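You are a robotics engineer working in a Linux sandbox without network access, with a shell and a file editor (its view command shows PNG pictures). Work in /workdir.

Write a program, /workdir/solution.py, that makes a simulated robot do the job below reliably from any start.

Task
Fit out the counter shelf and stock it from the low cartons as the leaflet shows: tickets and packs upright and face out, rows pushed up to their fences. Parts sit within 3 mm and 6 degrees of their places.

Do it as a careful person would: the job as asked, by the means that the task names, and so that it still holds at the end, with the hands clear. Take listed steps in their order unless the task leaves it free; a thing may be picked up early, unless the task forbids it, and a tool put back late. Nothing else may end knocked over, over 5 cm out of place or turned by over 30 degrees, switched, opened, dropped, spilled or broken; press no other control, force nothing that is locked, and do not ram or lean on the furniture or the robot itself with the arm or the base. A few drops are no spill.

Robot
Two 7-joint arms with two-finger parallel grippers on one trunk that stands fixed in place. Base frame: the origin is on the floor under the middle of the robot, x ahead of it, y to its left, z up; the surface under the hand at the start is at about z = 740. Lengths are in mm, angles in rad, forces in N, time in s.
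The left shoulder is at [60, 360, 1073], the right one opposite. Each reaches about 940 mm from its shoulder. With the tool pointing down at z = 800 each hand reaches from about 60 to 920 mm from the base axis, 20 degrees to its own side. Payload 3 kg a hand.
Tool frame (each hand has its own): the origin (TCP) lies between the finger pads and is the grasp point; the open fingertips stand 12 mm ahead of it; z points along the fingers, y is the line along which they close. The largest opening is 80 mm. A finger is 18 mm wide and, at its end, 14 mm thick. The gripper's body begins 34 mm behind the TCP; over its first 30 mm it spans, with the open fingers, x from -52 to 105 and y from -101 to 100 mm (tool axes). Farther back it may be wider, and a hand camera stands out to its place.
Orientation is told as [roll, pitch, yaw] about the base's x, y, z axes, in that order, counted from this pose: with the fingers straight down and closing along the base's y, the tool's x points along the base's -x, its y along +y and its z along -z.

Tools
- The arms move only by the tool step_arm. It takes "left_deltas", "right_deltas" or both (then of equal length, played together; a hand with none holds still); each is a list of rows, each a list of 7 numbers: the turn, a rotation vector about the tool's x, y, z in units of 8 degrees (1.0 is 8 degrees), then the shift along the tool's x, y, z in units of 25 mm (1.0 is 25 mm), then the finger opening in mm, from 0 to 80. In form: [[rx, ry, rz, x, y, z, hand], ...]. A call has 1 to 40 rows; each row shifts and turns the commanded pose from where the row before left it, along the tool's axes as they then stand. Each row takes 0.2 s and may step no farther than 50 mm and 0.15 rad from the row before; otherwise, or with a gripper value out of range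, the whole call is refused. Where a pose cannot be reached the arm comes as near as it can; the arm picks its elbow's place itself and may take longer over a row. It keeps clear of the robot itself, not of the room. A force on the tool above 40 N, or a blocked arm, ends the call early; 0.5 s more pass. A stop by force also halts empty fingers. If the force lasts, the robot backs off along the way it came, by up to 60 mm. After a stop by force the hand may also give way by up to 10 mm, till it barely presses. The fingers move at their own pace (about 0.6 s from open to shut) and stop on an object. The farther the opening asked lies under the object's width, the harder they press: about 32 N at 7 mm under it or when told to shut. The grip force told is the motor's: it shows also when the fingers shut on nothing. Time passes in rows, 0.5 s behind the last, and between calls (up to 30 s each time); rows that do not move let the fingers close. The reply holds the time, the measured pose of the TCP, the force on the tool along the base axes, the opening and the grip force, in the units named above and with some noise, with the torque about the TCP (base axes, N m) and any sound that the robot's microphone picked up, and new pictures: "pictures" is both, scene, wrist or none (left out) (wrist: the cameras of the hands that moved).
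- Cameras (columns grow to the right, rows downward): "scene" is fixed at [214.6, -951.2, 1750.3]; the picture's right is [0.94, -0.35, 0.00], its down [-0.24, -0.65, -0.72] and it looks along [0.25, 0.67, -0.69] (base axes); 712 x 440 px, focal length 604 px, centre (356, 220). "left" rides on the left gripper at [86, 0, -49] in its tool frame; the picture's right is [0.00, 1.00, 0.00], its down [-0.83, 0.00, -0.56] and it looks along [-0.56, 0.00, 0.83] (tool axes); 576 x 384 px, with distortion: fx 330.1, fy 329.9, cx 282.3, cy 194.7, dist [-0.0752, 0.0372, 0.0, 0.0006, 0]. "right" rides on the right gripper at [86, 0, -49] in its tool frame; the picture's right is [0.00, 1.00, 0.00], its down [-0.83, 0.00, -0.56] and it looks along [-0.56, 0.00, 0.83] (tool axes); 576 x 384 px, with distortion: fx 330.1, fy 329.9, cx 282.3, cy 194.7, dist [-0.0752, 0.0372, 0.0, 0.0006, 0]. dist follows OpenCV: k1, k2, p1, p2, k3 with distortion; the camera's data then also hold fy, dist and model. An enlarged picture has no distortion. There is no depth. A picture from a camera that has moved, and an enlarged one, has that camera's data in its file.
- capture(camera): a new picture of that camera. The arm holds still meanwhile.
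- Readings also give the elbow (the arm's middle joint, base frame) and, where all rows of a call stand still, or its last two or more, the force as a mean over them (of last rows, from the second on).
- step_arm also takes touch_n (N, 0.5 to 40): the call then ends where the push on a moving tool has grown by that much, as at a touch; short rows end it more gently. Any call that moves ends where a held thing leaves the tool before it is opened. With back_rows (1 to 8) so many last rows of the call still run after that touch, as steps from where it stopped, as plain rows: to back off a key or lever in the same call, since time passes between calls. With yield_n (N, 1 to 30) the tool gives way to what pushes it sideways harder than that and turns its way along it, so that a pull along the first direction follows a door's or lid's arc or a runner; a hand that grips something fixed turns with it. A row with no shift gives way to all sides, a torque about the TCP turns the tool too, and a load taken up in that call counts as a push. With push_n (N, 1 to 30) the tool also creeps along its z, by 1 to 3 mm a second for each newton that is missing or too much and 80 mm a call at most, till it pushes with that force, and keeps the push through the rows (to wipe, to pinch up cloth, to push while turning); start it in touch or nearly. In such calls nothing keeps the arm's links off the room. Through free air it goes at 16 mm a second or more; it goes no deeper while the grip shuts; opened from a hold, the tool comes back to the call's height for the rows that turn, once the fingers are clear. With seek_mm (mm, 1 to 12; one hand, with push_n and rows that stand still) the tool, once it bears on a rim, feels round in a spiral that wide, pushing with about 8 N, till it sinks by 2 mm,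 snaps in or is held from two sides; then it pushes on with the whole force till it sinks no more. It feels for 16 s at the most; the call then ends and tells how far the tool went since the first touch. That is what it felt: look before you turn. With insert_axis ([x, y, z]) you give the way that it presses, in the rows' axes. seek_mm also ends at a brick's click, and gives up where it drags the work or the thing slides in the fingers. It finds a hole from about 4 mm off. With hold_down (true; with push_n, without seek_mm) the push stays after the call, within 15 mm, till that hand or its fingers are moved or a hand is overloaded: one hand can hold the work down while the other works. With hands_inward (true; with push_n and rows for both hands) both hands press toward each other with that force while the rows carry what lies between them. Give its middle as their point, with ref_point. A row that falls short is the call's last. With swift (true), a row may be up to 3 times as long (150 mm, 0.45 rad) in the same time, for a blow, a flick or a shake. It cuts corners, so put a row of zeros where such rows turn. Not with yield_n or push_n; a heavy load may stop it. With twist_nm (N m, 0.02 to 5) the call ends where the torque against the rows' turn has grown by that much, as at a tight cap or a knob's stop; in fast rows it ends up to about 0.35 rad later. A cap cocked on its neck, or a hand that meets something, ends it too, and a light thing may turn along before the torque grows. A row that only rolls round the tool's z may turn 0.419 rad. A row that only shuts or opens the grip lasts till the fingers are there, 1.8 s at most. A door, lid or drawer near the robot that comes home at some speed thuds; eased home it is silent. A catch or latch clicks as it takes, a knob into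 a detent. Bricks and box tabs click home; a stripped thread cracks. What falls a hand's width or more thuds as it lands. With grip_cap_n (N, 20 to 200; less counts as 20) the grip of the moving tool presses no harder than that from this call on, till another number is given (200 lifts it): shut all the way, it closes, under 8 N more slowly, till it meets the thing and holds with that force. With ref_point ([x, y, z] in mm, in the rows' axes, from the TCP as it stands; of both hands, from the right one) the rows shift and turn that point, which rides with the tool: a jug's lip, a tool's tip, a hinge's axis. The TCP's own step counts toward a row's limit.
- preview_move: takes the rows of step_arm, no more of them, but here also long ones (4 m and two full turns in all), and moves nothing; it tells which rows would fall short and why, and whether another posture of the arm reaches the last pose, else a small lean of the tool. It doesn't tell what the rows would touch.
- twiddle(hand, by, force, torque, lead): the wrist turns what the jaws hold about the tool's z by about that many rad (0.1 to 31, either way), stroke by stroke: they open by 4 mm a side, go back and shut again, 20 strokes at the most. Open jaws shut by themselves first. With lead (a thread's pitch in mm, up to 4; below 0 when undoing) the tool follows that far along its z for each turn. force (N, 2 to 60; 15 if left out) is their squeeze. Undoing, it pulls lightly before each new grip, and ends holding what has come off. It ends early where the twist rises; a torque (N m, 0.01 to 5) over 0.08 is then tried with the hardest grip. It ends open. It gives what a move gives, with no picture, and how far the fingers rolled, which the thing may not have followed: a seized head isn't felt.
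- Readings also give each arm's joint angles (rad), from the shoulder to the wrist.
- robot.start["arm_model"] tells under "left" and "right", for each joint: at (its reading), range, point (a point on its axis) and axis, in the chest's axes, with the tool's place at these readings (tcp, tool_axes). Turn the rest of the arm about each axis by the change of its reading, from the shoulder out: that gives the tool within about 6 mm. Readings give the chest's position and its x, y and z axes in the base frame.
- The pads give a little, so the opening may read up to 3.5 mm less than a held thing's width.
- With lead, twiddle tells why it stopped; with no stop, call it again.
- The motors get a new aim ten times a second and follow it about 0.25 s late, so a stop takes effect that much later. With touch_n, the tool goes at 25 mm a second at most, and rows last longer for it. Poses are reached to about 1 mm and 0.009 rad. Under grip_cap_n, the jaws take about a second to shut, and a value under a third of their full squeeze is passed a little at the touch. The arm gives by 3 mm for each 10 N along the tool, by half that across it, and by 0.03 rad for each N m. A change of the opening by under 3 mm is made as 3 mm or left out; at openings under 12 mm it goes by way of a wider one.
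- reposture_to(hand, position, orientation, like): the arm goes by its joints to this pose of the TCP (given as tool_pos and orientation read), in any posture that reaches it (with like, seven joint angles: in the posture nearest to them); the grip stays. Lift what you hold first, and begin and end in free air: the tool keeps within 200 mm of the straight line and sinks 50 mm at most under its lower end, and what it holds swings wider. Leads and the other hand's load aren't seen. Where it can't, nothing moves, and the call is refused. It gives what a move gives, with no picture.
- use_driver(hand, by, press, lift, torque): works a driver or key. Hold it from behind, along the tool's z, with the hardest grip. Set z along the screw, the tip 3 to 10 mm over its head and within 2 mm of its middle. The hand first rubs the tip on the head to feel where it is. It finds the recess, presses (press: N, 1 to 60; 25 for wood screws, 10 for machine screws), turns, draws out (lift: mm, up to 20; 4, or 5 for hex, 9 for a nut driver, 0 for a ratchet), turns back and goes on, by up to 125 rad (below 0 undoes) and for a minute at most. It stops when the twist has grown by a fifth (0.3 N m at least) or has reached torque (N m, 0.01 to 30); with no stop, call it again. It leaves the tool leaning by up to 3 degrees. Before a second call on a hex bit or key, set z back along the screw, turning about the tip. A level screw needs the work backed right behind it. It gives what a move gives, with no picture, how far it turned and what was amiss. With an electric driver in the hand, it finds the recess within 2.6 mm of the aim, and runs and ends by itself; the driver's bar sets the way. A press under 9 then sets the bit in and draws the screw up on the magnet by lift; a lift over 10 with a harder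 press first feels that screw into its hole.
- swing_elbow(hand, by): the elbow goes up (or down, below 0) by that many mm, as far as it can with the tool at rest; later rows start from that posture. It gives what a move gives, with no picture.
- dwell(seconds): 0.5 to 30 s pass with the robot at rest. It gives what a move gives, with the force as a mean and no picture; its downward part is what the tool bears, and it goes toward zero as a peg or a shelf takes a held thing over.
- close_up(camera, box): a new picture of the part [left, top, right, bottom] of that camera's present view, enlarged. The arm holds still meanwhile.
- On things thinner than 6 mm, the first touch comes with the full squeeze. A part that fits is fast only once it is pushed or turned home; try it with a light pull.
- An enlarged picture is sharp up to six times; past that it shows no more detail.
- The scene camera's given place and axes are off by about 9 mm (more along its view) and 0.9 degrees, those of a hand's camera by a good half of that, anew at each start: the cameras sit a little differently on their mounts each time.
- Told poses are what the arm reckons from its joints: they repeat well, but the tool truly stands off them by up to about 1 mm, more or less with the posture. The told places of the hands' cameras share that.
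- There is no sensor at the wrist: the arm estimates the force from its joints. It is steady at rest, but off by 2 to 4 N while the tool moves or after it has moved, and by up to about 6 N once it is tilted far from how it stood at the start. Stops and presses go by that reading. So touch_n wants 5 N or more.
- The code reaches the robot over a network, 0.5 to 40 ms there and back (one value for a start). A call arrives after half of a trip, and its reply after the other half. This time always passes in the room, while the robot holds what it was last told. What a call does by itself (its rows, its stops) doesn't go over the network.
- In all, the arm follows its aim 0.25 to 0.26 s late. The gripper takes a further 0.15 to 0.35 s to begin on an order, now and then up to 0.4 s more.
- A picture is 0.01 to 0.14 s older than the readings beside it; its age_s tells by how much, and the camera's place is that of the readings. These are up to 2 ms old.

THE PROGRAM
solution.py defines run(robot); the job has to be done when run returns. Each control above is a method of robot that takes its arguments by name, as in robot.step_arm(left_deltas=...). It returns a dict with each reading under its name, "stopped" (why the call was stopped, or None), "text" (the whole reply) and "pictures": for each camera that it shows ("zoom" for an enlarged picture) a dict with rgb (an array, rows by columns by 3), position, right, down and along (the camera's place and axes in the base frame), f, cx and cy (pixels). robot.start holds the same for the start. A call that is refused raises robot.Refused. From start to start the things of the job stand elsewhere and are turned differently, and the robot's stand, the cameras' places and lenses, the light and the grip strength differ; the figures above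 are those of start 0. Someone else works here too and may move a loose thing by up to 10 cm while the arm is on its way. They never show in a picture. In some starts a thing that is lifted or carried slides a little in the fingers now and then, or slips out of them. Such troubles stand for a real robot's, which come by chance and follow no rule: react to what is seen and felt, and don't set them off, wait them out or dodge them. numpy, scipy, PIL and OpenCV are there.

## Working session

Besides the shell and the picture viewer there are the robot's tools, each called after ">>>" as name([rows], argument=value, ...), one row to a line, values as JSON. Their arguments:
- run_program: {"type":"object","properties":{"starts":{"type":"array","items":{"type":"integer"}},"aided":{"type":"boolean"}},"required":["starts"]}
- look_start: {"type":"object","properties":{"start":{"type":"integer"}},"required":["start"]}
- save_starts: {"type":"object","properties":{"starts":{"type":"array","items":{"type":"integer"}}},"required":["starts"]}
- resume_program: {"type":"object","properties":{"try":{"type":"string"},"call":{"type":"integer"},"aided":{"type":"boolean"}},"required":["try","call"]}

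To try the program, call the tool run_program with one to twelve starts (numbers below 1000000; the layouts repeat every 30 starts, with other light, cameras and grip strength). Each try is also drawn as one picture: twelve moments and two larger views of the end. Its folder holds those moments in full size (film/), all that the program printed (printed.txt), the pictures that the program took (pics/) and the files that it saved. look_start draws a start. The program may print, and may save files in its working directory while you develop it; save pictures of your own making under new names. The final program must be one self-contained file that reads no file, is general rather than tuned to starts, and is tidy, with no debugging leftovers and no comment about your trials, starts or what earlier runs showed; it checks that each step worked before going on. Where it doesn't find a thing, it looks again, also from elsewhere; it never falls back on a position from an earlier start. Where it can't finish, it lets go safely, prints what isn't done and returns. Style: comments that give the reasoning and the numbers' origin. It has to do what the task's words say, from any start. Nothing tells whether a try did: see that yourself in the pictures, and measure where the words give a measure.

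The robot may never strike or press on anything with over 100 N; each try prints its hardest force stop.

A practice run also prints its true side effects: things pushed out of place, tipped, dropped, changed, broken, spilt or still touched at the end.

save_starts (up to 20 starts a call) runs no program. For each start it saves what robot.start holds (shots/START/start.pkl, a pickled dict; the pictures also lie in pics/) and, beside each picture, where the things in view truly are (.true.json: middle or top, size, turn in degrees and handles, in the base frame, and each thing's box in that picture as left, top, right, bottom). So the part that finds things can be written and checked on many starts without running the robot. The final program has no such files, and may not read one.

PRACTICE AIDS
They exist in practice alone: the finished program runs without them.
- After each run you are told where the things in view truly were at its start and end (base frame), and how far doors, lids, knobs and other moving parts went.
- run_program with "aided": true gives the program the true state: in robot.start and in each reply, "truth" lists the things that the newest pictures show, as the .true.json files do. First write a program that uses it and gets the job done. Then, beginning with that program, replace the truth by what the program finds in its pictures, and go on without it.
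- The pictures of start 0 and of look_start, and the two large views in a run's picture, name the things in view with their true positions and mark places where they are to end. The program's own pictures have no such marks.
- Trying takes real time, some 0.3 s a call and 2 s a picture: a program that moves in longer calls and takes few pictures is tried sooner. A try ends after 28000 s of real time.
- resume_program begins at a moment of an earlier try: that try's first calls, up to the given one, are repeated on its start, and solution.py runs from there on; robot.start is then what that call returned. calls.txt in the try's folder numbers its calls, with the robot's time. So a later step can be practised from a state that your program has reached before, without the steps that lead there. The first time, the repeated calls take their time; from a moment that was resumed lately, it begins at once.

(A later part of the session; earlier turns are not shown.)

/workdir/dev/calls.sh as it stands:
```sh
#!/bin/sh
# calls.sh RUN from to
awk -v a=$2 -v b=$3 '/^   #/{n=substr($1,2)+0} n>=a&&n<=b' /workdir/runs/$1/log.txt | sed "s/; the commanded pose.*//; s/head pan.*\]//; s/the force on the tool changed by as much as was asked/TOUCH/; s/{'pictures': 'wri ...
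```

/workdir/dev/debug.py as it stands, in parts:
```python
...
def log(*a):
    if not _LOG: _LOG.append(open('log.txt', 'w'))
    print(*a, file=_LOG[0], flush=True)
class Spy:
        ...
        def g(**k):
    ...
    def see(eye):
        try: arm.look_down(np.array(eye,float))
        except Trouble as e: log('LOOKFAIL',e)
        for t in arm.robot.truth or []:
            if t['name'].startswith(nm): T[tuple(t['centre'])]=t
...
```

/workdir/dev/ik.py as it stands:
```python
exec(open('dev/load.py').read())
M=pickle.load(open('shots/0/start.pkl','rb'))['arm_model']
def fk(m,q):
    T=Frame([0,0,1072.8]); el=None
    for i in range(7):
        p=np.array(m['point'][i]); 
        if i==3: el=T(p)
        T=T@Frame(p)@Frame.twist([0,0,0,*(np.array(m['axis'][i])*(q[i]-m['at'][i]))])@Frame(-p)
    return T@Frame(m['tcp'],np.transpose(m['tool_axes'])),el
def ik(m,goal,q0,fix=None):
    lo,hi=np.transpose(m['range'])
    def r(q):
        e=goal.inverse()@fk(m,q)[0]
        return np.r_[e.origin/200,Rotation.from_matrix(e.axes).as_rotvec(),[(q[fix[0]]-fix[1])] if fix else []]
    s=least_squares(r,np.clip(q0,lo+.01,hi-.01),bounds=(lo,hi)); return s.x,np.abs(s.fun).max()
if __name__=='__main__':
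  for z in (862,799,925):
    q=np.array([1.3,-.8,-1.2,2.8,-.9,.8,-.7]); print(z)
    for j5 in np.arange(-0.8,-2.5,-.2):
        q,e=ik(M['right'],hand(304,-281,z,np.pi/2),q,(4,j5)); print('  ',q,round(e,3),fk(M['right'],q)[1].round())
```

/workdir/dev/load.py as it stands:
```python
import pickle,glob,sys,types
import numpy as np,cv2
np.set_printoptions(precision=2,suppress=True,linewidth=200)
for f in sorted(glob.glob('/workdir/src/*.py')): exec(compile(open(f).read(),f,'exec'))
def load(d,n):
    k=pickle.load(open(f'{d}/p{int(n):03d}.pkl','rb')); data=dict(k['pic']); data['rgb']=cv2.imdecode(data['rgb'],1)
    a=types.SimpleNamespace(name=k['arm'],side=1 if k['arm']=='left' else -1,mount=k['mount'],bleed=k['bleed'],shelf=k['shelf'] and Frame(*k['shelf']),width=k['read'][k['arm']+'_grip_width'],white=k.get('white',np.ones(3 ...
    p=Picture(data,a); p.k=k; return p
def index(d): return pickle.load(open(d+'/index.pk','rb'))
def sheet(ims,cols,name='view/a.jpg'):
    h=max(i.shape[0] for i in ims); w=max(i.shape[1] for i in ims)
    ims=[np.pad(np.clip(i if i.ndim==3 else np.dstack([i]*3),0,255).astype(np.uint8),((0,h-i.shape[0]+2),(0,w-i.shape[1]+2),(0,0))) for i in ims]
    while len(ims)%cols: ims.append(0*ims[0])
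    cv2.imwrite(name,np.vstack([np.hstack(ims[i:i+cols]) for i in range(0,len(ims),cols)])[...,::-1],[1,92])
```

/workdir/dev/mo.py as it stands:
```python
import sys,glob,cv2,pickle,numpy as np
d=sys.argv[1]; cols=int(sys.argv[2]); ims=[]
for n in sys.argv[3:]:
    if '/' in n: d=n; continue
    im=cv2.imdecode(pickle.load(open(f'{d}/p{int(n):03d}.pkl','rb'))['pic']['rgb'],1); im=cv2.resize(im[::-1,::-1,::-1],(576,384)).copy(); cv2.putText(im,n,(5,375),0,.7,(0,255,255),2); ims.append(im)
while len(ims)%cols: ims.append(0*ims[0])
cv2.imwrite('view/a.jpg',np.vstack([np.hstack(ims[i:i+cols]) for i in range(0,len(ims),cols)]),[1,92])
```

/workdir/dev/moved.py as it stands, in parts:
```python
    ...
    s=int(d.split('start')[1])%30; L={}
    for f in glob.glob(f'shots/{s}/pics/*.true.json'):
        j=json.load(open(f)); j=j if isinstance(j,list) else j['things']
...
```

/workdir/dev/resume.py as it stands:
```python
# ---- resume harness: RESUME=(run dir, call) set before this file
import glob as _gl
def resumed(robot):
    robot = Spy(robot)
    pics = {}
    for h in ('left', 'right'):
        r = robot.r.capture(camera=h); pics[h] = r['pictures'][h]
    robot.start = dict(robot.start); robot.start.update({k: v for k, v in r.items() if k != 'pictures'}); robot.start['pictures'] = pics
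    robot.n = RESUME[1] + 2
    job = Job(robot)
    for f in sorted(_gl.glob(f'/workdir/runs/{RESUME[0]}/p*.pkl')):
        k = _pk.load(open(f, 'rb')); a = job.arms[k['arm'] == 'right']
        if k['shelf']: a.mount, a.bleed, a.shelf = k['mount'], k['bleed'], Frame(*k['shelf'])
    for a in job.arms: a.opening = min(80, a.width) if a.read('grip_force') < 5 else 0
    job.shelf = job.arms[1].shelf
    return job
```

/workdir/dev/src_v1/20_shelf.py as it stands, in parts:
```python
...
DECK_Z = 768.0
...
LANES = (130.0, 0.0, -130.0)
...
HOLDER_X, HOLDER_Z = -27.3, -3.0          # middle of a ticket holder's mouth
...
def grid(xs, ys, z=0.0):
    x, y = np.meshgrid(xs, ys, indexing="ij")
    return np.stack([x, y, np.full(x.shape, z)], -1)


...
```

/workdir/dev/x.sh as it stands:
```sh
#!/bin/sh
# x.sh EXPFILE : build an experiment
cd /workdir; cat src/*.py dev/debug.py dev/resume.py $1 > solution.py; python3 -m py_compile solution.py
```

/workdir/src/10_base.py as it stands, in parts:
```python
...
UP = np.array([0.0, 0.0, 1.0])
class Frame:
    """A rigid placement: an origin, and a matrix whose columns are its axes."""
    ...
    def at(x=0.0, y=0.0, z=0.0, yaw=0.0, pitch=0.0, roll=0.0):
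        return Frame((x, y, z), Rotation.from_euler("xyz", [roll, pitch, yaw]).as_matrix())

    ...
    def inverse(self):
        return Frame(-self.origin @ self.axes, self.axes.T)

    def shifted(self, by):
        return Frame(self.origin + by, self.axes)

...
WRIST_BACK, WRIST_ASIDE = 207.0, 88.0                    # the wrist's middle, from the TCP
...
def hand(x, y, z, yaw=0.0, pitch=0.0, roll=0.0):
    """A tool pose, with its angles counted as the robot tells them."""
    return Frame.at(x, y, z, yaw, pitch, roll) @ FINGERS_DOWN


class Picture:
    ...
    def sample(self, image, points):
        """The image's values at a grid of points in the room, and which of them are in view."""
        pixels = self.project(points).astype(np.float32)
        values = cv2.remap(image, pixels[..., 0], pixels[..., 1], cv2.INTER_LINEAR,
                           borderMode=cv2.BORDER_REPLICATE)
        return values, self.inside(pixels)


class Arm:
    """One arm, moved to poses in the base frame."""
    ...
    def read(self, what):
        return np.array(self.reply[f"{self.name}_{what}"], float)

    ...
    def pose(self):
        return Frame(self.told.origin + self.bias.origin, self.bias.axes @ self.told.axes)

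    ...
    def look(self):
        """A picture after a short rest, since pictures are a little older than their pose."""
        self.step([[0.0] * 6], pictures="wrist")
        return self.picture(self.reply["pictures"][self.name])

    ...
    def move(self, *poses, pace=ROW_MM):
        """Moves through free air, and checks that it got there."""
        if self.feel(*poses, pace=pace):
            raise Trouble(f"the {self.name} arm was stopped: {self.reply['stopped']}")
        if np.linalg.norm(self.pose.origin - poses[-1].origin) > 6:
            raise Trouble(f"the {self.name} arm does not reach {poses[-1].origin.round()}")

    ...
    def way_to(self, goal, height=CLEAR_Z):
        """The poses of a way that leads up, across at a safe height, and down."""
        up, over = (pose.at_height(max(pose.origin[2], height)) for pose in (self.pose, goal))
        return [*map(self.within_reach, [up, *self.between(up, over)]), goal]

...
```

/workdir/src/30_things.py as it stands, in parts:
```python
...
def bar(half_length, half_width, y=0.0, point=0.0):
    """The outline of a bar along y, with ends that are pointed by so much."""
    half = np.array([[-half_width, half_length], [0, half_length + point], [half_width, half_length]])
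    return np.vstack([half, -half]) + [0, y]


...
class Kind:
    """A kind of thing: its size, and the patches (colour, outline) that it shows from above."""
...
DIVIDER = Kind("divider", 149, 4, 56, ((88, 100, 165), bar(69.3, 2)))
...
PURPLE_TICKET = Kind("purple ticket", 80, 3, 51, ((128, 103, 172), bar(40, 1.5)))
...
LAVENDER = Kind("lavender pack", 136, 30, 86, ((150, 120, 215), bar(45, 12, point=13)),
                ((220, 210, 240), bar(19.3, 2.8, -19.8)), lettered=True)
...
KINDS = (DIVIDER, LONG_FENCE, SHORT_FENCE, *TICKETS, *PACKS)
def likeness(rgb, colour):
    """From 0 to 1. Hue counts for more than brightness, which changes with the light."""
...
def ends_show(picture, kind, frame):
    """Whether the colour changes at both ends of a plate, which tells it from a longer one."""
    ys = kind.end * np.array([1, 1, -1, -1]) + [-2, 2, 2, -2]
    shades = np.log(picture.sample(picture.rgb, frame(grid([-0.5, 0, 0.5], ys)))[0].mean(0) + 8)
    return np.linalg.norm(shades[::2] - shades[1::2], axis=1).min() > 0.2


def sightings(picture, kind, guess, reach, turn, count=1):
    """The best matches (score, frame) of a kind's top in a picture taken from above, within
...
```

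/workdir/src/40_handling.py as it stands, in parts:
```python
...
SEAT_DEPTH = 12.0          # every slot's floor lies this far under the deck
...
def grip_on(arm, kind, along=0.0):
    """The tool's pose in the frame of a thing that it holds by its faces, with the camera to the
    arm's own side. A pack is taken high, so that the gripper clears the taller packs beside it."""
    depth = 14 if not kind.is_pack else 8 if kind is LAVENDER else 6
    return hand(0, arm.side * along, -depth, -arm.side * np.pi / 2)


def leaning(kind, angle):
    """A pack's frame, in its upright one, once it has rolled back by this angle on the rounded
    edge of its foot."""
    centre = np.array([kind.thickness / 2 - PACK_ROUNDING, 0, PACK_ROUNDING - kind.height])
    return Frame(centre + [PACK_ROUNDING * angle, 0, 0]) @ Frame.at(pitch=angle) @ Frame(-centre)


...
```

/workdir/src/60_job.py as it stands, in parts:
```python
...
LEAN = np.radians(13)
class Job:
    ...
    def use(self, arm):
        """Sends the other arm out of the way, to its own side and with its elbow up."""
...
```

```bash
cd /workdir && for s in 46 20 39; do echo == $s; grep -E "^placed" runs/021_start$s/log.txt | awk 'NR%2==1' | tail -12 | cut -c1-120; done; python3 - <<'EOF'
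import pickle
k=pickle.load(open('/workdir/runs/021_start46/p263.pkl','rb'))
print([t for t in k['truth'] if t['name'].startswith('purple')])
EOF
```

```text
== 46
placed 199 0.58 [-4.07  0.17  0.  ] err [-2.88  1.4   1.16] yaw 0.0 tilt 5
placed 207 0.56 [-4.26  0.24  0.  ] err [-3.07  1.47  1.16] yaw 0.0 tilt 5
placed 216 0.55 [-1.95  0.29  0.  ] err [-1.76  1.53  0.16] yaw 0.0 tilt 2
placed 238 0.84 [ 0.38 -0.13  0.  ] err [-0.24  0.99 -0.45] yaw 0.0 tilt 0
placed 263 0.36 [-5.2   0.14  0.  ] err [-3.54  0.24 -0.45] yaw 0.0 tilt 6
placed 271 0.36 [-5.47  0.44  0.  ] err [-3.8   0.54 -0.45] yaw 0.0 tilt 6
placed 279 0.37 [-5.34  0.39  0.  ] err [-3.68  0.49 -0.45] yaw 0.0 tilt 6
placed 287 0.37 [-5.06  0.27  0.  ] err [-3.4   0.37 -0.45] yaw 0.0 tilt 6
placed 295 0.35 [-5.34 -0.01  0.  ] err [-3.67  0.09 -0.45] yaw 0.0 tilt 6
placed 306 0.28 [3.98 0.09 0.  ] err [ 1.65  0.21 -0.45] yaw 0.0 tilt 6
placed 315 0.29 [ 4.27 -0.04  0.  ] err [ 1.93  0.08 -0.45] yaw 0.0 tilt 6
placed 324 0.3 [-1.1   0.68  0.  ] err [-1.43  0.79 -1.45] yaw 0.0 tilt 1
== 20
placed 228 0.42 [-1.03  0.56  0.  ] err [-0.54  1.39 -0.06] yaw 0.0 tilt 1
placed 249 0.58 [4.36 1.07 0.  ] err [2.99 0.91 0.94] yaw 0.0 tilt 6
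placed 257 0.52 [3.88 0.59 0.  ] err [2.51 0.43 0.94] yaw 0.0 tilt 6
placed 265 0.6 [4.44 1.19 0.  ] err [3.07 1.03 0.94] yaw 0.0 tilt 6
placed 274 0.57 [4.3  1.13 0.  ] err [2.93 0.97 0.94] yaw 0.0 tilt 6
placed 283 0.58 [-5.61  1.23  0.  ] err [-2.97  1.06  0.94] yaw 0.0 tilt 6
placed 294 0.61 [-4.8  1.1  0. ] err [-2.17  0.93  0.94] yaw 0.0 tilt 5
placed 303 0.61 [-2.83  0.89  0.  ] err [-1.2   0.72 -0.06] yaw 0.0 tilt 2
placed 311 0.62 [-2.67  0.76  0.  ] err [-1.04  0.59 -0.06] yaw 0.0 tilt 2
placed 319 0.6 [-2.74  0.94  0.  ] err [-1.11  0.78 -0.06] yaw 0.0 tilt 2
placed 327 0.6 [-2.81  0.79  0.  ] err [-1.18  0.62 -0.06] yaw 0.0 tilt 2
placed 338 0.64 [-1.24  0.99  0.  ] err [-0.61  1.82  0.94] yaw 0.0 tilt 0
== 39
placed 63 0.36 [0.27 0.44 0.  ] err [1.01 0.67 0.82] yaw 90.0 tilt 0
placed 83 0.31 [-0.08 -0.76  0.  ] err [-0.86 -1.09 -0.96] yaw -90.0 tilt 0
placed 163 0.31 [ 0.05 -0.69  0.  ] err [-0.69 -1.22 -0.96] yaw -90.0 tilt 0
placed 185 0.66 [-0.05 -0.45  0.  ] err [ 1.17 -0.19  1.32] yaw 0.0 tilt 0
placed 205 0.62 [-0.79  0.08  0.  ] err [0.67 0.33 1.32] yaw 0.0 tilt 0
placed 225 0.43 [-0.15  0.68  0.  ] err [ 0.7  -1.54 -0.46] yaw 0.0 tilt 0
placed 247 0.66 [-0.13  0.28  0.  ] err [0.88 0.5  1.32] yaw 0.0 tilt 0
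placed 267 0.35 [ 4.11 -0.1   0.  ] err [3.37 0.12 1.32] yaw 0.0 tilt 6
placed 275 0.31 [ 4.19 -0.42  0.  ] err [ 3.45 -0.19  1.32] yaw 0.0 tilt 6
placed 283 0.38 [ 4.01 -0.22  0.  ] err [3.27 0.   1.32] yaw 0.0 tilt 6
placed 292 0.52 [-0.74 -0.69  0.  ] err [ 0.51 -0.47  1.32] yaw 0.0 tilt 0
placed 315 0.42 [-1.8  -0.15  0.  ] err [-0.15 -1.39 -1.46] yaw 0.0 tilt 2
[{'name': 'purple price ticket', 'centre': [438.0, -79.0, 781.0], 'size': [80.0, 3.0, 51.0], 'yaw': -90.0, 'tilt': 6, 'foot_top_z': [756.0, 807.0]}]
```

```bash
cd /workdir && dev/calls.sh 021_start46 266 302 150 | grep -E "touch_n|grip_cap"
```

```text
#267 t530.4 r n1 [439.6,-79.2,810.7] [-0.003,0.005,1.571] F[-0.9,-0.3,2.3] w21.6/22 g0.0 {'touch_n': 8} stopped in row 1 (right hand): TOUCH
#275 t543.1 r n1 [440.6,-79.7,810.9] [-0.007,0.0,1.571] F[-0.6,-1.2,3.1] w21.6/22 g0.0 {'touch_n': 8} stopped in row 1 (right hand): TOUCH
#283 t556.1 r n1 [439.3,-79.9,810.7] [-0.005,0.002,1.576] F[-0.3,-0.8,1.0] w22.2/22 g0.0 {'touch_n': 8} stopped in row 1 (right hand): TOUCH
#291 t569.0 r n1 [439.4,-80.5,811.0] [-0.002,0.002,1.573] F[-0.2,-1.1,0.7] w21.6/22 g0.1 {'touch_n': 8} stopped in row 1 (right hand): TOUCH
#299 t581.8 r n1 [438.3,-79.9,791.7] [0.0,0.003,1.571] F[-0.4,-0.4,1.1] w22.1/22 g0.1 {'touch_n': 8} 
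#300 t584.5 r n2 [438.8,-80.0,791.7] [-0.002,0.003,1.573] F[-0.1,-0.4,1.1] w3.0/0 g21.6 {'grip_cap_n': 20} 
```

```bash
cd /workdir && cat > dev/exp8.py <<'EOF'
RESUME=('017_start48',222)
def run(robot):
    job=resumed(robot); arm=job.use(job.arms[1]); kind=PURPLE_TICKET
    seat=Frame([HOLDER_X,LANES[2],kind.height-SEAT_DEPTH]); goal=arm.shelf@seat@grip_on(arm,kind)
    def tilt():
        arm.look(); t=[t for t in arm.robot.truth if t['name'].startswith('purple')]
        return t and (t[0]['centre'][0],t[0]['tilt'])
    arm.opening=12
    arm.move(*arm.way_to(goal.shifted(35*UP)))
    def nudge(s,over):
        arm.move(goal.shifted([s*4,0,35])); arm.move(goal.shifted([s*4,0,21]),pace=6)
        arm.move(goal.shifted([-s*(4.5+over),0,21]),pace=1.2); p=arm.pose.origin-goal.origin
        arm.move(goal.shifted([-s*2,0,23]),goal.shifted([-s*2,0,35]),pace=6)
        return p.round(1)
    a=tilt()
    for over in (0,0,1,1,2,2,3,3,0,1,2,1,0,1):
        for _ in range(3):
            if a[1]>=5: break
            nudge(1 if a[0]>440 else -1,4.5); a=tilt()
        p=nudge(1 if a[0]>440 else -1,over); b=tilt()
        print(over,a,p,b); a=b
    # the gripper seen by the other hand
    l,r=job.arms
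    r.opening=40
    r.move(*r.way_to(hand(480,-60,1000,0),950))
    job.parked=set()
    for i,(py,yaw) in enumerate(((0,0),(0,np.pi/2))):
        r.move(hand(480,-60,1000,yaw))
        if i==0: l.move(hand(480,230,1030,-np.pi/2,-0.9)); l.move(hand(480,200,980,-np.pi/2,-0.97))
        p=l.look(); print(l.robot.n, l.read('joint angles'), r.pose.origin)
EOF
dev/x.sh dev/exp8.py
```

```text
(no output)
```

>>> resume_program(try="017_start48", call=222, aided=true)

```text
start 48: the program ran to its end; ended at 560 s after 123 calls; force stops 0; side effects: none; picture: runs/023_start48/film.png
truly, at the start (base frame, mm): lane divider middle [340.0, 195.0, 774.0], turned -91.0 degrees; lane divider middle [338.0, -5.0, 774.0], turned -91.0 degrees; lane divider middle [371.0, 195.0, 774.0], turned -91.0 degrees; lane divider middle [369.0, -5.0, 774.0], turned -91.0 degrees; long front fence middle [310.0, 245.0, 767.0], turned -91.0 degrees; blue price ticket middle [276.0, -29.0, 771.0], turned -91.0 degrees; short front fence middle [308.0, 96.0, 767.0], turned -91.0 degrees; yellow price ticket middle [279.0, 221.0, 771.0], turned -91.0 degrees; long front fence middle [306.0, -53.0, 767.0], turned -91.0 degrees; purple price ticket middle [277.0, 96.0, 771.0], turned -91.0 degrees; lavender wipes pack middle [367.0, 439.0, 787.0], turned -85.0 degrees; pocket wipes pack middle [429.0, 443.0, 777.0], turned -88.0 degrees; travel wipes pack middle [492.0, 447.0, 776.0], turned -85.0 degrees; lavender wipes pack middle [555.0, 451.0, 787.0], turned 93.0 degrees; pocket wipes pack middle [618.0, 455.0, 777.0], turned -84.0 degrees; travel wipes pack middle [359.0, -244.0, 776.0], turned -85.0 degrees
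truly, at the end (base frame, mm): lane divider middle [542.0, 304.0, 784.0], turned 0.0 degrees; lane divider middle [543.0, -104.0, 784.0], turned -180.0 degrees; lane divider middle [543.0, 156.0, 784.0], turned 0.0 degrees; lane divider middle [541.0, 44.0, 784.0], turned 0.0 degrees; long front fence middle [465.0, 231.0, 777.0], turned -90.0 degrees; blue price ticket middle [440.0, 230.0, 782.0], turned -90.0 degrees; short front fence middle [465.0, 100.0, 777.0], turned -90.0 degrees; yellow price ticket middle [440.0, 100.0, 781.0], turned -90.0 degrees; long front fence middle [465.0, -29.0, 777.0], turned -90.0 degrees; purple price ticket middle [438.0, -30.0, 781.0], turned -90.0 degrees; lavender wipes pack middle [367.0, 439.0, 787.0], turned -85.0 degrees; pocket wipes pack middle [429.0, 443.0, 777.0], turned -88.0 degrees; travel wipes pack middle [492.0, 447.0, 776.0], turned -85.0 degrees; lavender wipes pack middle [555.0, 451.0, 787.0], turned 93.0 degrees; pocket wipes pack middle [618.0, 455.0, 777.0], turned -84.0 degrees; travel wipes pack middle [359.0, -244.0, 776.0], turned -85.0 degrees
0 (442.0, 6) [-3.8 -0.1 21.1] (440.0, 0)
0 (442.0, 6) [-4.  -0.4 21.3] (440.0, 0)
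1 (442.0, 6) [-5.4  0.6 20.4] (442.0, 6)
1 (442.0, 6) [-5.1  0.3 21.9] (440.0, 0)
2 (442.0, 6) [-5.9 -0.3 21.4] (439.0, 2)
2 (442.0, 6) [-6.4 -1.1 20.4] (438.0, 6)
3 (438.0, 6) [ 7.3  0.1 21. ] (442.0, 6)
3 (442.0, 6) [-7.7 -0.7 21.1] (438.0, 6)
0 (438.0, 6) [ 4.5  0.1 20.1] (440.0, 0)
1 (442.0, 6) [-5.3 -0.1 20.6] (440.0, 0)
2 (442.0, 6) [-5.8  0.1 21. ] (442.0, 6)
1 (442.0, 6) [-6.1  0.9 21.3] (439.0, 1)
0 (442.0, 6) [-3.9  0.7 21. ] (439.0, 0)
1 (442.0, 6) [-5.6  0.4 21.1] (438.0, 6)
343 [ 0.9  -0.14 -0.81  2.57  1.16  0.98 -2.33] [480.93 -60.22 999.74]
345 [ 0.9  -0.14 -0.81  2.57  1.15  0.98 -2.33] [478.93 -59.82 999.74]
```

```bash
cd /workdir && python3 dev/mo.py runs/023_start48 2 343 345
```

```text
(no output)
```

View /workdir/view/a.jpg

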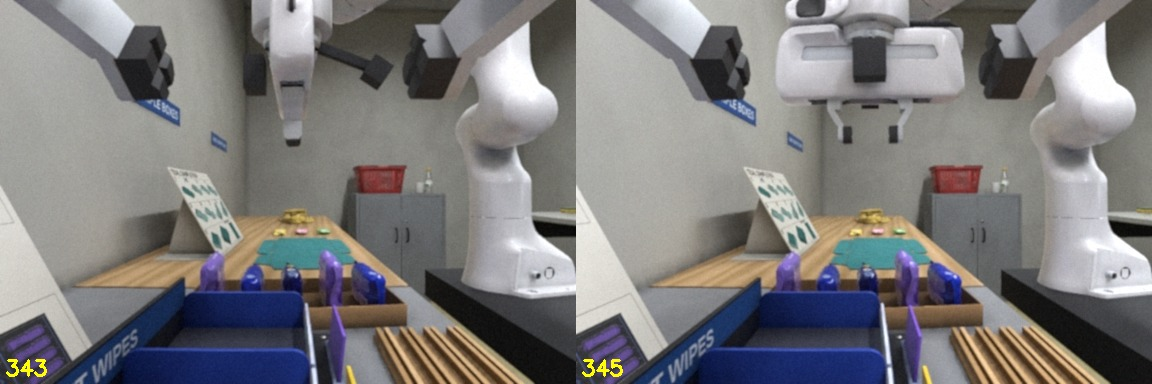

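```bash
cd /workdir
python3 - <<'EOF'
exec(open('dev/load.py').read())
ims=[]
for n,yaw in ((343,0),(345,np.pi/2)):
    p=load('runs/023_start48',n)
    c=np.array(p.k['read']['right_tool_pos'])
    zs=np.arange(150,-30,-.3); xs=np.arange(-125,125,.3)
    P=np.stack(np.broadcast_arrays(c[0]+xs[None],c[1],c[2]+zs[:,None]),-1)
    im=p.sample(p.rgb,P)[0].copy()
    for x in range(-120,121,20): cv2.line(im,(int((x+125)/.3),0),(int((x+125)/.3),600),(255,0,0) if x==0 else (0,200,0),1)
    for z in range(-20,150,20): cv2.line(im,(0,int((150-z)/.3)),(900,int((150-z)/.3)),(255,0,0) if z==0 else (0,200,0),1)
    ims.append(im); print(p.eye,c)
sheet(ims,2)
EOF
```

```text
[479.09 300.   938.25] [ 479.7  -60.1 1000. ]
[478.99 300.2  938.35] [ 478.1  -59.5 1000. ]
```

View /workdir/view/a.jpg

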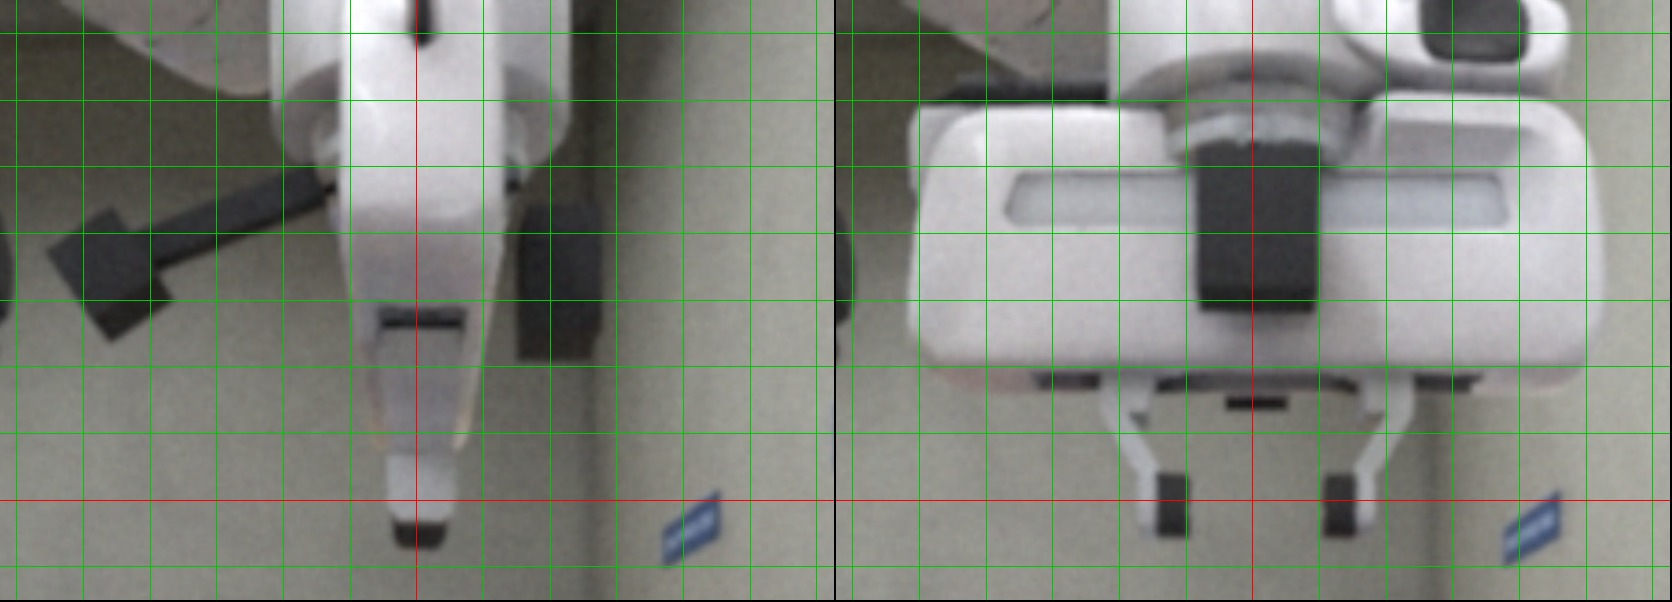

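```bash
cd /workdir
cat > dev/ev3.py <<'EOF'
exec(open('dev/load.py').read())
import re
S=[]
for d in sorted(glob.glob('runs/02[01]_*'))+sorted(glob.glob('runs/017*')):
    for l in open(d+'/log.txt'):
        m=re.match(r'see (divider|\w+ fence|\w+ ticket) (\d+) ([\d.-]+) \[(.*?)\] ([\d.-]+) (.*)',l)
        if m:
            kind=[k for k in KINDS if k.name==m[1]][0]; f=Frame.at(*map(float,m[4].split()),np.radians(float(m[5])))
            e=re.match(r'err \[(.*?)\]',m[6]); ok=bool(e) and np.abs(np.array(e[1].split(),float)).max()<6
            try: p=load(d,m[2])
            except Exception: continue
            c=np.median(p.sample(p.rgb,f(grid([-.3,0,.3],np.linspace(-35,35,30))))[0].reshape(-1,3),0)
            S.append((d[5:],int(m[2]),kind.name,ok,float(m[3]),c,f.origin,f.axes))
pickle.dump(S,open('view/see.pk','wb'))
for k in KINDS[:6]:
    T=[s for s in S if s[2]==k.name and s[3]]; F=[s for s in S if s[2]==k.name and not s[3]]
    print(k.name,len(T),np.percentile([s[4] for s in T],[0,5,50]),'false',sorted(s[4] for s in F)[-4:])
    if k is DIVIDER or 'ticket' in k.name:
        for r in sorted({s[0] for s in T})[::2]: print('   ',r,np.median([s[5] for s in T if s[0]==r],0).round(),min(s[4] for s in T if s[0]==r))
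EOF
python3 dev/ev3.py
```

```text
divider 116 [0.26 0.3  0.46] false [0.33, 0.34, 0.34, 0.38]
    017_start11 [121. 136. 216.] 0.34
    017_start31 [ 98. 118. 195.] 0.26
    017_start62 [124. 148. 234.] 0.29
    020_start11 [134. 146. 217.] 0.38
    020_start20 [ 98. 113. 183.] 0.46
    020_start4 [ 91. 100. 162.] 0.45
    021_start20 [ 92. 106. 177.] 0.46
    021_start36 [113. 129. 214.] 0.51
    021_start38 [ 94. 108. 180.] 0.55
    021_start4 [ 88.  97. 162.] 0.48
    021_start41 [ 97. 116. 200.] 0.49
long fence 56 [0.42 0.46 0.63] false []
short fence 25 [0.48 0.55 0.8 ] false []
blue ticket 27 [0.57 0.6  0.7 ] false []
    017_start11 [127. 161. 237.] 0.57
    017_start31 [ 87. 124. 204.] 0.65
    017_start62 [116. 156. 234.] 0.59
    020_start11 [120. 153. 228.] 0.66
    020_start20 [ 64.  95. 159.] 0.69
    021_start20 [ 79. 108. 176.] 0.69
    021_start37 [ 77. 104. 165.] 0.68
    021_start39 [ 77. 106. 169.] 0.7
    021_start41 [ 87. 126. 205.] 0.73
yellow ticket 26 [0.38 0.39 0.49] false []
    017_start11 [255. 241. 128.] 0.4
    017_start31 [191. 162.  72.] 0.46
    017_start62 [255. 255. 143.] 0.42
    020_start11 [251. 229. 125.] 0.41
    020_start20 [233. 198.  89.] 0.38
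    021_start20 [236. 201.  92.] 0.56
    021_start37 [238. 203.  93.] 0.57
    021_start39 [238. 196.  86.] 0.44
    021_start41 [251. 223. 109.] 0.64
purple ticket 26 [0.37 0.46 0.73] false []
    017_start11 [167. 128. 228.] 0.62
    017_start31 [118.  93. 176.] 0.53
    017_start62 [169. 139. 234.] 0.58
    020_start16 [114.  94. 172.] 0.77
    020_start4 [127.  99. 186.] 0.73
    021_start30 [111.  84. 150.] 0.71
    021_start38 [143. 108. 200.] 0.79
    021_start4 [121.  95. 175.] 0.75
    021_start46 [174. 149. 255.] 0.67
```

```bash
cd /workdir && python3 - <<'EOF'
exec(open('dev/load.py').read())
S=pickle.load(open('view/see.pk','rb'))
D=sorted([s for s in S if s[2]=='divider'],key=lambda s:(s[3],s[4]))
ims=[]
for s in D[:14]+D[-2:]:
    p=load('runs/'+s[0],s[1]); f=Frame(s[6],s[7])
    im=p.sample(p.rgb,f(grid(np.arange(-15,15,.3),np.arange(-95,95,.3))))[0].copy()
    cv2.putText(im,f'{s[0]} {s[1]} {s[3]} {s[4]} eye{f.inverse()(p.eye)[:2].round()}',(3,12),0,.45,(255,255,0),1); ims.append(im)
sheet(ims,2)
EOF
```

```text
(no output)
```

View /workdir/view/a.jpg

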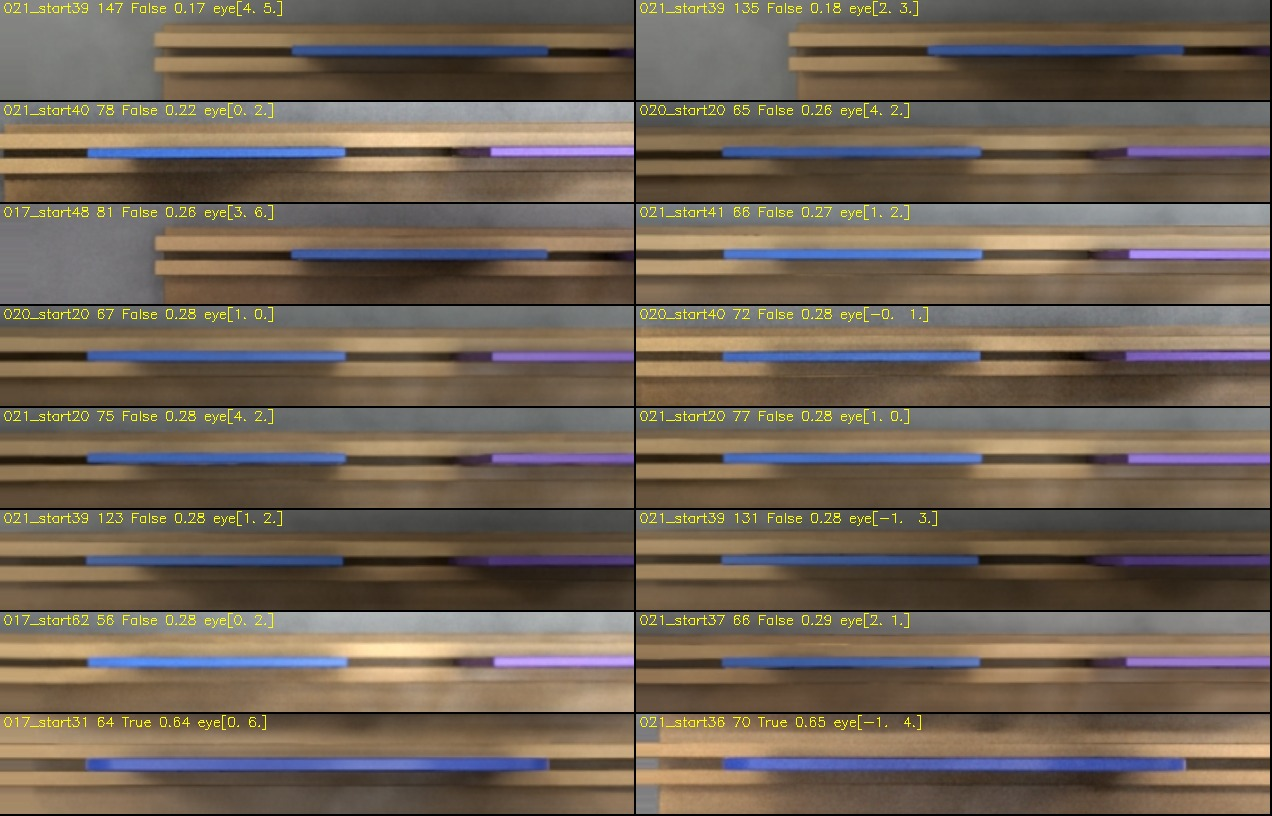

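```bash
cd /workdir && python3 - <<'EOF'
exec(open('dev/load.py').read())
S=pickle.load(open('view/see.pk','rb'))
R=[]
D2=Kind("divider", 149, 4, 56, ((76, 88, 165), bar(69.3, 2)))
for s in S:
    p=load('runs/'+s[0],s[1]); f=Frame(s[6],s[7]); k=[k for k in KINDS if k.name==s[2]][0]
    if abs(f.inverse()(p.eye)[0])>6: continue
    sc=s[4]
    if k is DIVIDER: k=D2; sc,f=sightings(p,k,f,(3,5),.02)[0]
    line=p.sample(p.rgb,f(grid([-.5,0,.5],np.arange(-k.end+4,k.end-4))))[0].mean(0)
    line=gaussian_filter1d(line,2,axis=0)
    L=likeness(line,k.colours[0])
    R.append((s[2],s[3],sc,L.min(),ends_show(p,k,f),s[0],s[1]))
for k in KINDS[:6]:
  for ok in (True,False):
    T=[r for r in R if r[0]==k.name and r[1]==ok]
    if T: print(k.name,ok,len(T),np.percentile([r[2] for r in T],[0,5,50,100]),np.percentile([r[3] for r in T],[0,5,50,100]),np.mean([r[4] for r in T]))
print([r for r in R if not r[1] and r[3]>.05 or r[1] and (r[3]<.15 or not r[4])])
EOF
grep -E "^placed" runs/021_start*/log.txt | awk '{print $3}' | sort -n | head -12 | tr '\n' ' '; grep GAUGE runs/021_start*/log.txt | awk '{print $NF}' | sort -n | sed -n '1,4p;$p' | tr '\n' ' '
```

```text
divider True 116 [0.27 0.37 0.52 0.71] [0.13 0.14 0.25 0.52] 0.9913793103448276
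divider False 27 [0.2  0.21 0.27 0.32] [0.   0.   0.01 0.12] 0.037037037037037035
long fence True 56 [0.42 0.46 0.63 0.82] [0.47 0.56 0.79 0.96] 1.0
short fence True 25 [0.48 0.55 0.8  0.85] [0.6  0.68 0.89 0.98] 0.96
blue ticket True 27 [0.57 0.6  0.7  0.76] [0.39 0.42 0.57 0.8 ] 1.0
yellow ticket True 25 [0.38 0.38 0.49 0.65] [0.12 0.16 0.41 0.72] 1.0
purple ticket True 26 [0.37 0.46 0.73 0.83] [0.49 0.52 0.75 0.85] 1.0
[('divider', np.True_, np.float64(0.473085880279541), np.float32(0.14531006), np.True_, '020_start11', 46), ('divider', np.True_, np.float64(0.34600281715393066), np.float32(0.14818564), np.True_, '021_start39', 137), ('divider', np.True_, np.float64(0.5290080308914185), np.float32(0.1494596), np.True_, '017_start11', 30), ('divider', np.True_, np.float64(0.5094205141067505), np.float32(0.1487052), np.True_, '017_start11', 46), ('yellow ticket', np.True_, 0.42, np.float32(0.11717999), np.True_, '017_start11', 191), ('divider', np.True_, np.float64(0.4272359609603882), np.float32(0.13697024), np.True_, '017_start20', 45), ('divider', np.True_, np.float64(0.37804368138313293), np.float32(0.12691385), np.True_, '017_start20', 61), ('divider', np.False_, np.float64(0.31569015979766846), np.float32(0.121295616), np.True_, '017_start20', 81), ('divider', np.True_, np.float64(0.45308351516723633), np.float32(0.12856239), np.True_, '017_start20', 97), ('divider', np.True_, np.float64(0.44111305475234985), np.float32(0.14951083), np.True_, '017_start31', 94), ('short fence', np.True_, 0.48, np.float32(0.6019158), np.False_, '017_start31', 134), ('divider', np.True_, np.float64(0.2654218077659607), np.float32(0.19669399), np.False_, '017_start62', 90), ('divider', np.True_, np.float64(0.30671805143356323), np.float32(0.13175884), np.True_, '017_start62', 92), ('divider',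 np.True_, np.float64(0.4262333810329437), np.float32(0.13562422), np.True_, '017_start65', 44), ('divider', np.True_, np.float64(0.3829798698425293), np.float32(0.14054427), np.True_, '017_start65', 61)]
0.22 0.23 0.23 0.24 0.25 0.26 0.26 0.27 0.27 0.28 0.28 0.28 -2.5 -2.3 -2.0 -1.9 2.9 
```

```bash
cd /workdir && python3 - <<'EOF'
exec(open('dev/ik.py').read().split("if __name__")[0])
def mk(name):
    a=Arm.__new__(Arm); a.name=name; a.side=1 if name=='left' else -1; a.shoulder=np.array([60.,a.side*360,1073]); return a
L,R=mk('left'),mk('right')
def span(a,pose):
    x,y,z=(pose([0,0,-WRIST_BACK])-a.shoulder)@pose.axes; return np.hypot(z,np.hypot(x,y)-WRIST_ASIDE)
for sx,sy in ((618,150),(618,100),(618,50),(618,0),(618,-50),(568,-50),(568,150)):
    sh=Frame.at(sx,sy,DECK_Z); g=sh@Frame([108,-130,86])@leaning(LAVENDER,LEAN)
    print(sx,sy,[[round(span(a,g@hand(0,a.side*al,-8,-a.side*np.pi/2,p))) for al,p in ((0,0),(34,0),(0,-.3),(34,-.3),(0,-.45))] for a in (L,R)])
print(M['left']['range'])
import json
for s in range(30):
    T={}
    for f in glob.glob(f'shots/{s}/pics/*.true.json'):
        j=json.load(open(f)); j=j if isinstance(j,list) else j['things']
        for t in j: T[tuple(t['centre'])]=t
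    P=[t for t in T.values() if 'pack' in t['name']]
    if s<12: print(s,[(t['name'][:3],*map(int,t['centre'][:2])) for t in sorted(P,key=lambda t:(t['centre'][1]<0,t['centre'][0]))])
EOF
grep -h -B3 "stretched" runs/021_start36/log.txt runs/021_start40/log.txt | cut -c1-330 | head -8
```

```text
618 150 [[719, 706, 693, 681, 681], [737, 722, 708, 695, 695]]
618 100 [[742, 726, 712, 699, 699], [715, 702, 689, 678, 678]]
618 50 [[766, 749, 734, 719, 719], [696, 685, 673, 665, 664]]
618 0 [[793, 775, 758, 741, 742], [680, 670, 661, 654, 653]]
618 -50 [[822, 802, 784, 766, 768], [666, 659, 651, 647, 645]]
568 -50 [[782, 761, 743, 724, 726], [618, 610, 602, 597, 596]]
568 150 [[674, 660, 646, 634, 634], [693, 677, 662, 649, 649]]
[[-2.86234, 2.86234], [-1.72788, 1.72788], [-2.86234, 2.86234], [0.10472, 3.03687], [-2.86234, 2.86234], [-0.57596, 3.12414], [-3.64774, 2.07694]]
0 [('lav', 527, 381), ('poc', 589, 370), ('tra', 651, 359), ('lav', 713, 349), ('poc', 775, 338), ('tra', 486, -354)]
1 [('lav', 421, 322), ('poc', 483, 311), ('tra', 545, 300), ('lav', 607, 290), ('poc', 669, 279), ('tra', 513, -372)]
2 [('lav', 422, 498), ('poc', 485, 507), ('tra', 547, 516), ('lav', 609, 525), ('poc', 672, 534), ('tra', 421, -189)]
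3 [('lav', 432, 509), ('poc', 492, 489), ('tra', 552, 469), ('lav', 612, 450), ('poc', 671, 430), ('tra', 402, -243)]
4 [('lav', 386, 331), ('poc', 448, 344), ('tra', 509, 358), ('lav', 571, 372), ('poc', 632, 386), ('tra', 354, -328)]
5 [('lav', 410, 389), ('poc', 473, 395), ('tra', 536, 400), ('lav', 599, 405), ('poc', 661, 410), ('lav', 466, -277)]
6 [('lav', 423, 395), ('poc', 486, 396), ('tra', 549, 397), ('lav', 612, 398), ('poc', 674, 399), ('tra', 323, -278)]
7 [('lav', 465, 504), ('poc', 526, 487), ('tra', 586, 470), ('lav', 647, 453), ('poc', 708, 436), ('tra', 408, -237)]
8 [('lav', 461, 412), ('poc', 524, 412), ('tra', 587, 412), ('lav', 650, 411), ('poc', 713, 411), ('tra', 435, -306)]
9 [('lav', 442, 386), ('poc', 505, 388), ('tra', 568, 390), ('lav', 631, 392), ('poc', 694, 394), ('tra', 468, -303)]
10 [('lav', 327, 393), ('poc', 389, 406), ('tra', 450, 419), ('lav', 512, 433), ('poc', 573, 446), ('tra', 332, -290)]
11 [('lav', 593, 481), ('poc', 654, 495), ('tra', 716, 508), ('lav', 777, 522), ('poc', 838, 536), ('tra', 533, -187)]
   #127 t263.9 r n19 [508.3, 180.4, 860.8] [-0.002, 0.599, 0.0] F[-0.6, 0.9, 0.7] w80.0/80 g0.1  
   #128 t264.6 r n1 [508.3, 180.4, 860.8] [-0.002, 0.599, 0.0] F[-0.8, 0.9, 0.9] w80.0/80 g0.2 {'pictures': 'wrist'} 
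placed 128 0.5 [-0.21  0.59  0.  ] err [-0.43  1.62  0.22] yaw 0.0 tilt 0
   #129 t265.9 r n23 [504.6, 178.9, 860.2] [-0.005, 0.593, 0.26] F[0.6, 0.5, 0.1] w80.0/80 g0.0  right hand out of reach, approached as far as the arm can: row 3 (row 3: the arm is stretched; short by 1.0 mm and 0.122 rad)
--
   #132 t270.2 r n4 [510.5, 181.9, 862.6] [0.0, 0.602, -0.009] F[-0.6, 0.8, 1.3] w80.0/80 g0.0  
   #133 t270.9 r n1 [510.4, 181.7, 862.1] [0.0, 0.601, -0.008] F[-0.5, 0.8, 1.2] w80.0/80 g0.2 {'pictures': 'wrist'} 
placed 133 0.49 [-0.49  0.35  0.  ] err [-0.7   1.38  0.22] yaw 0.0 tilt 0
```

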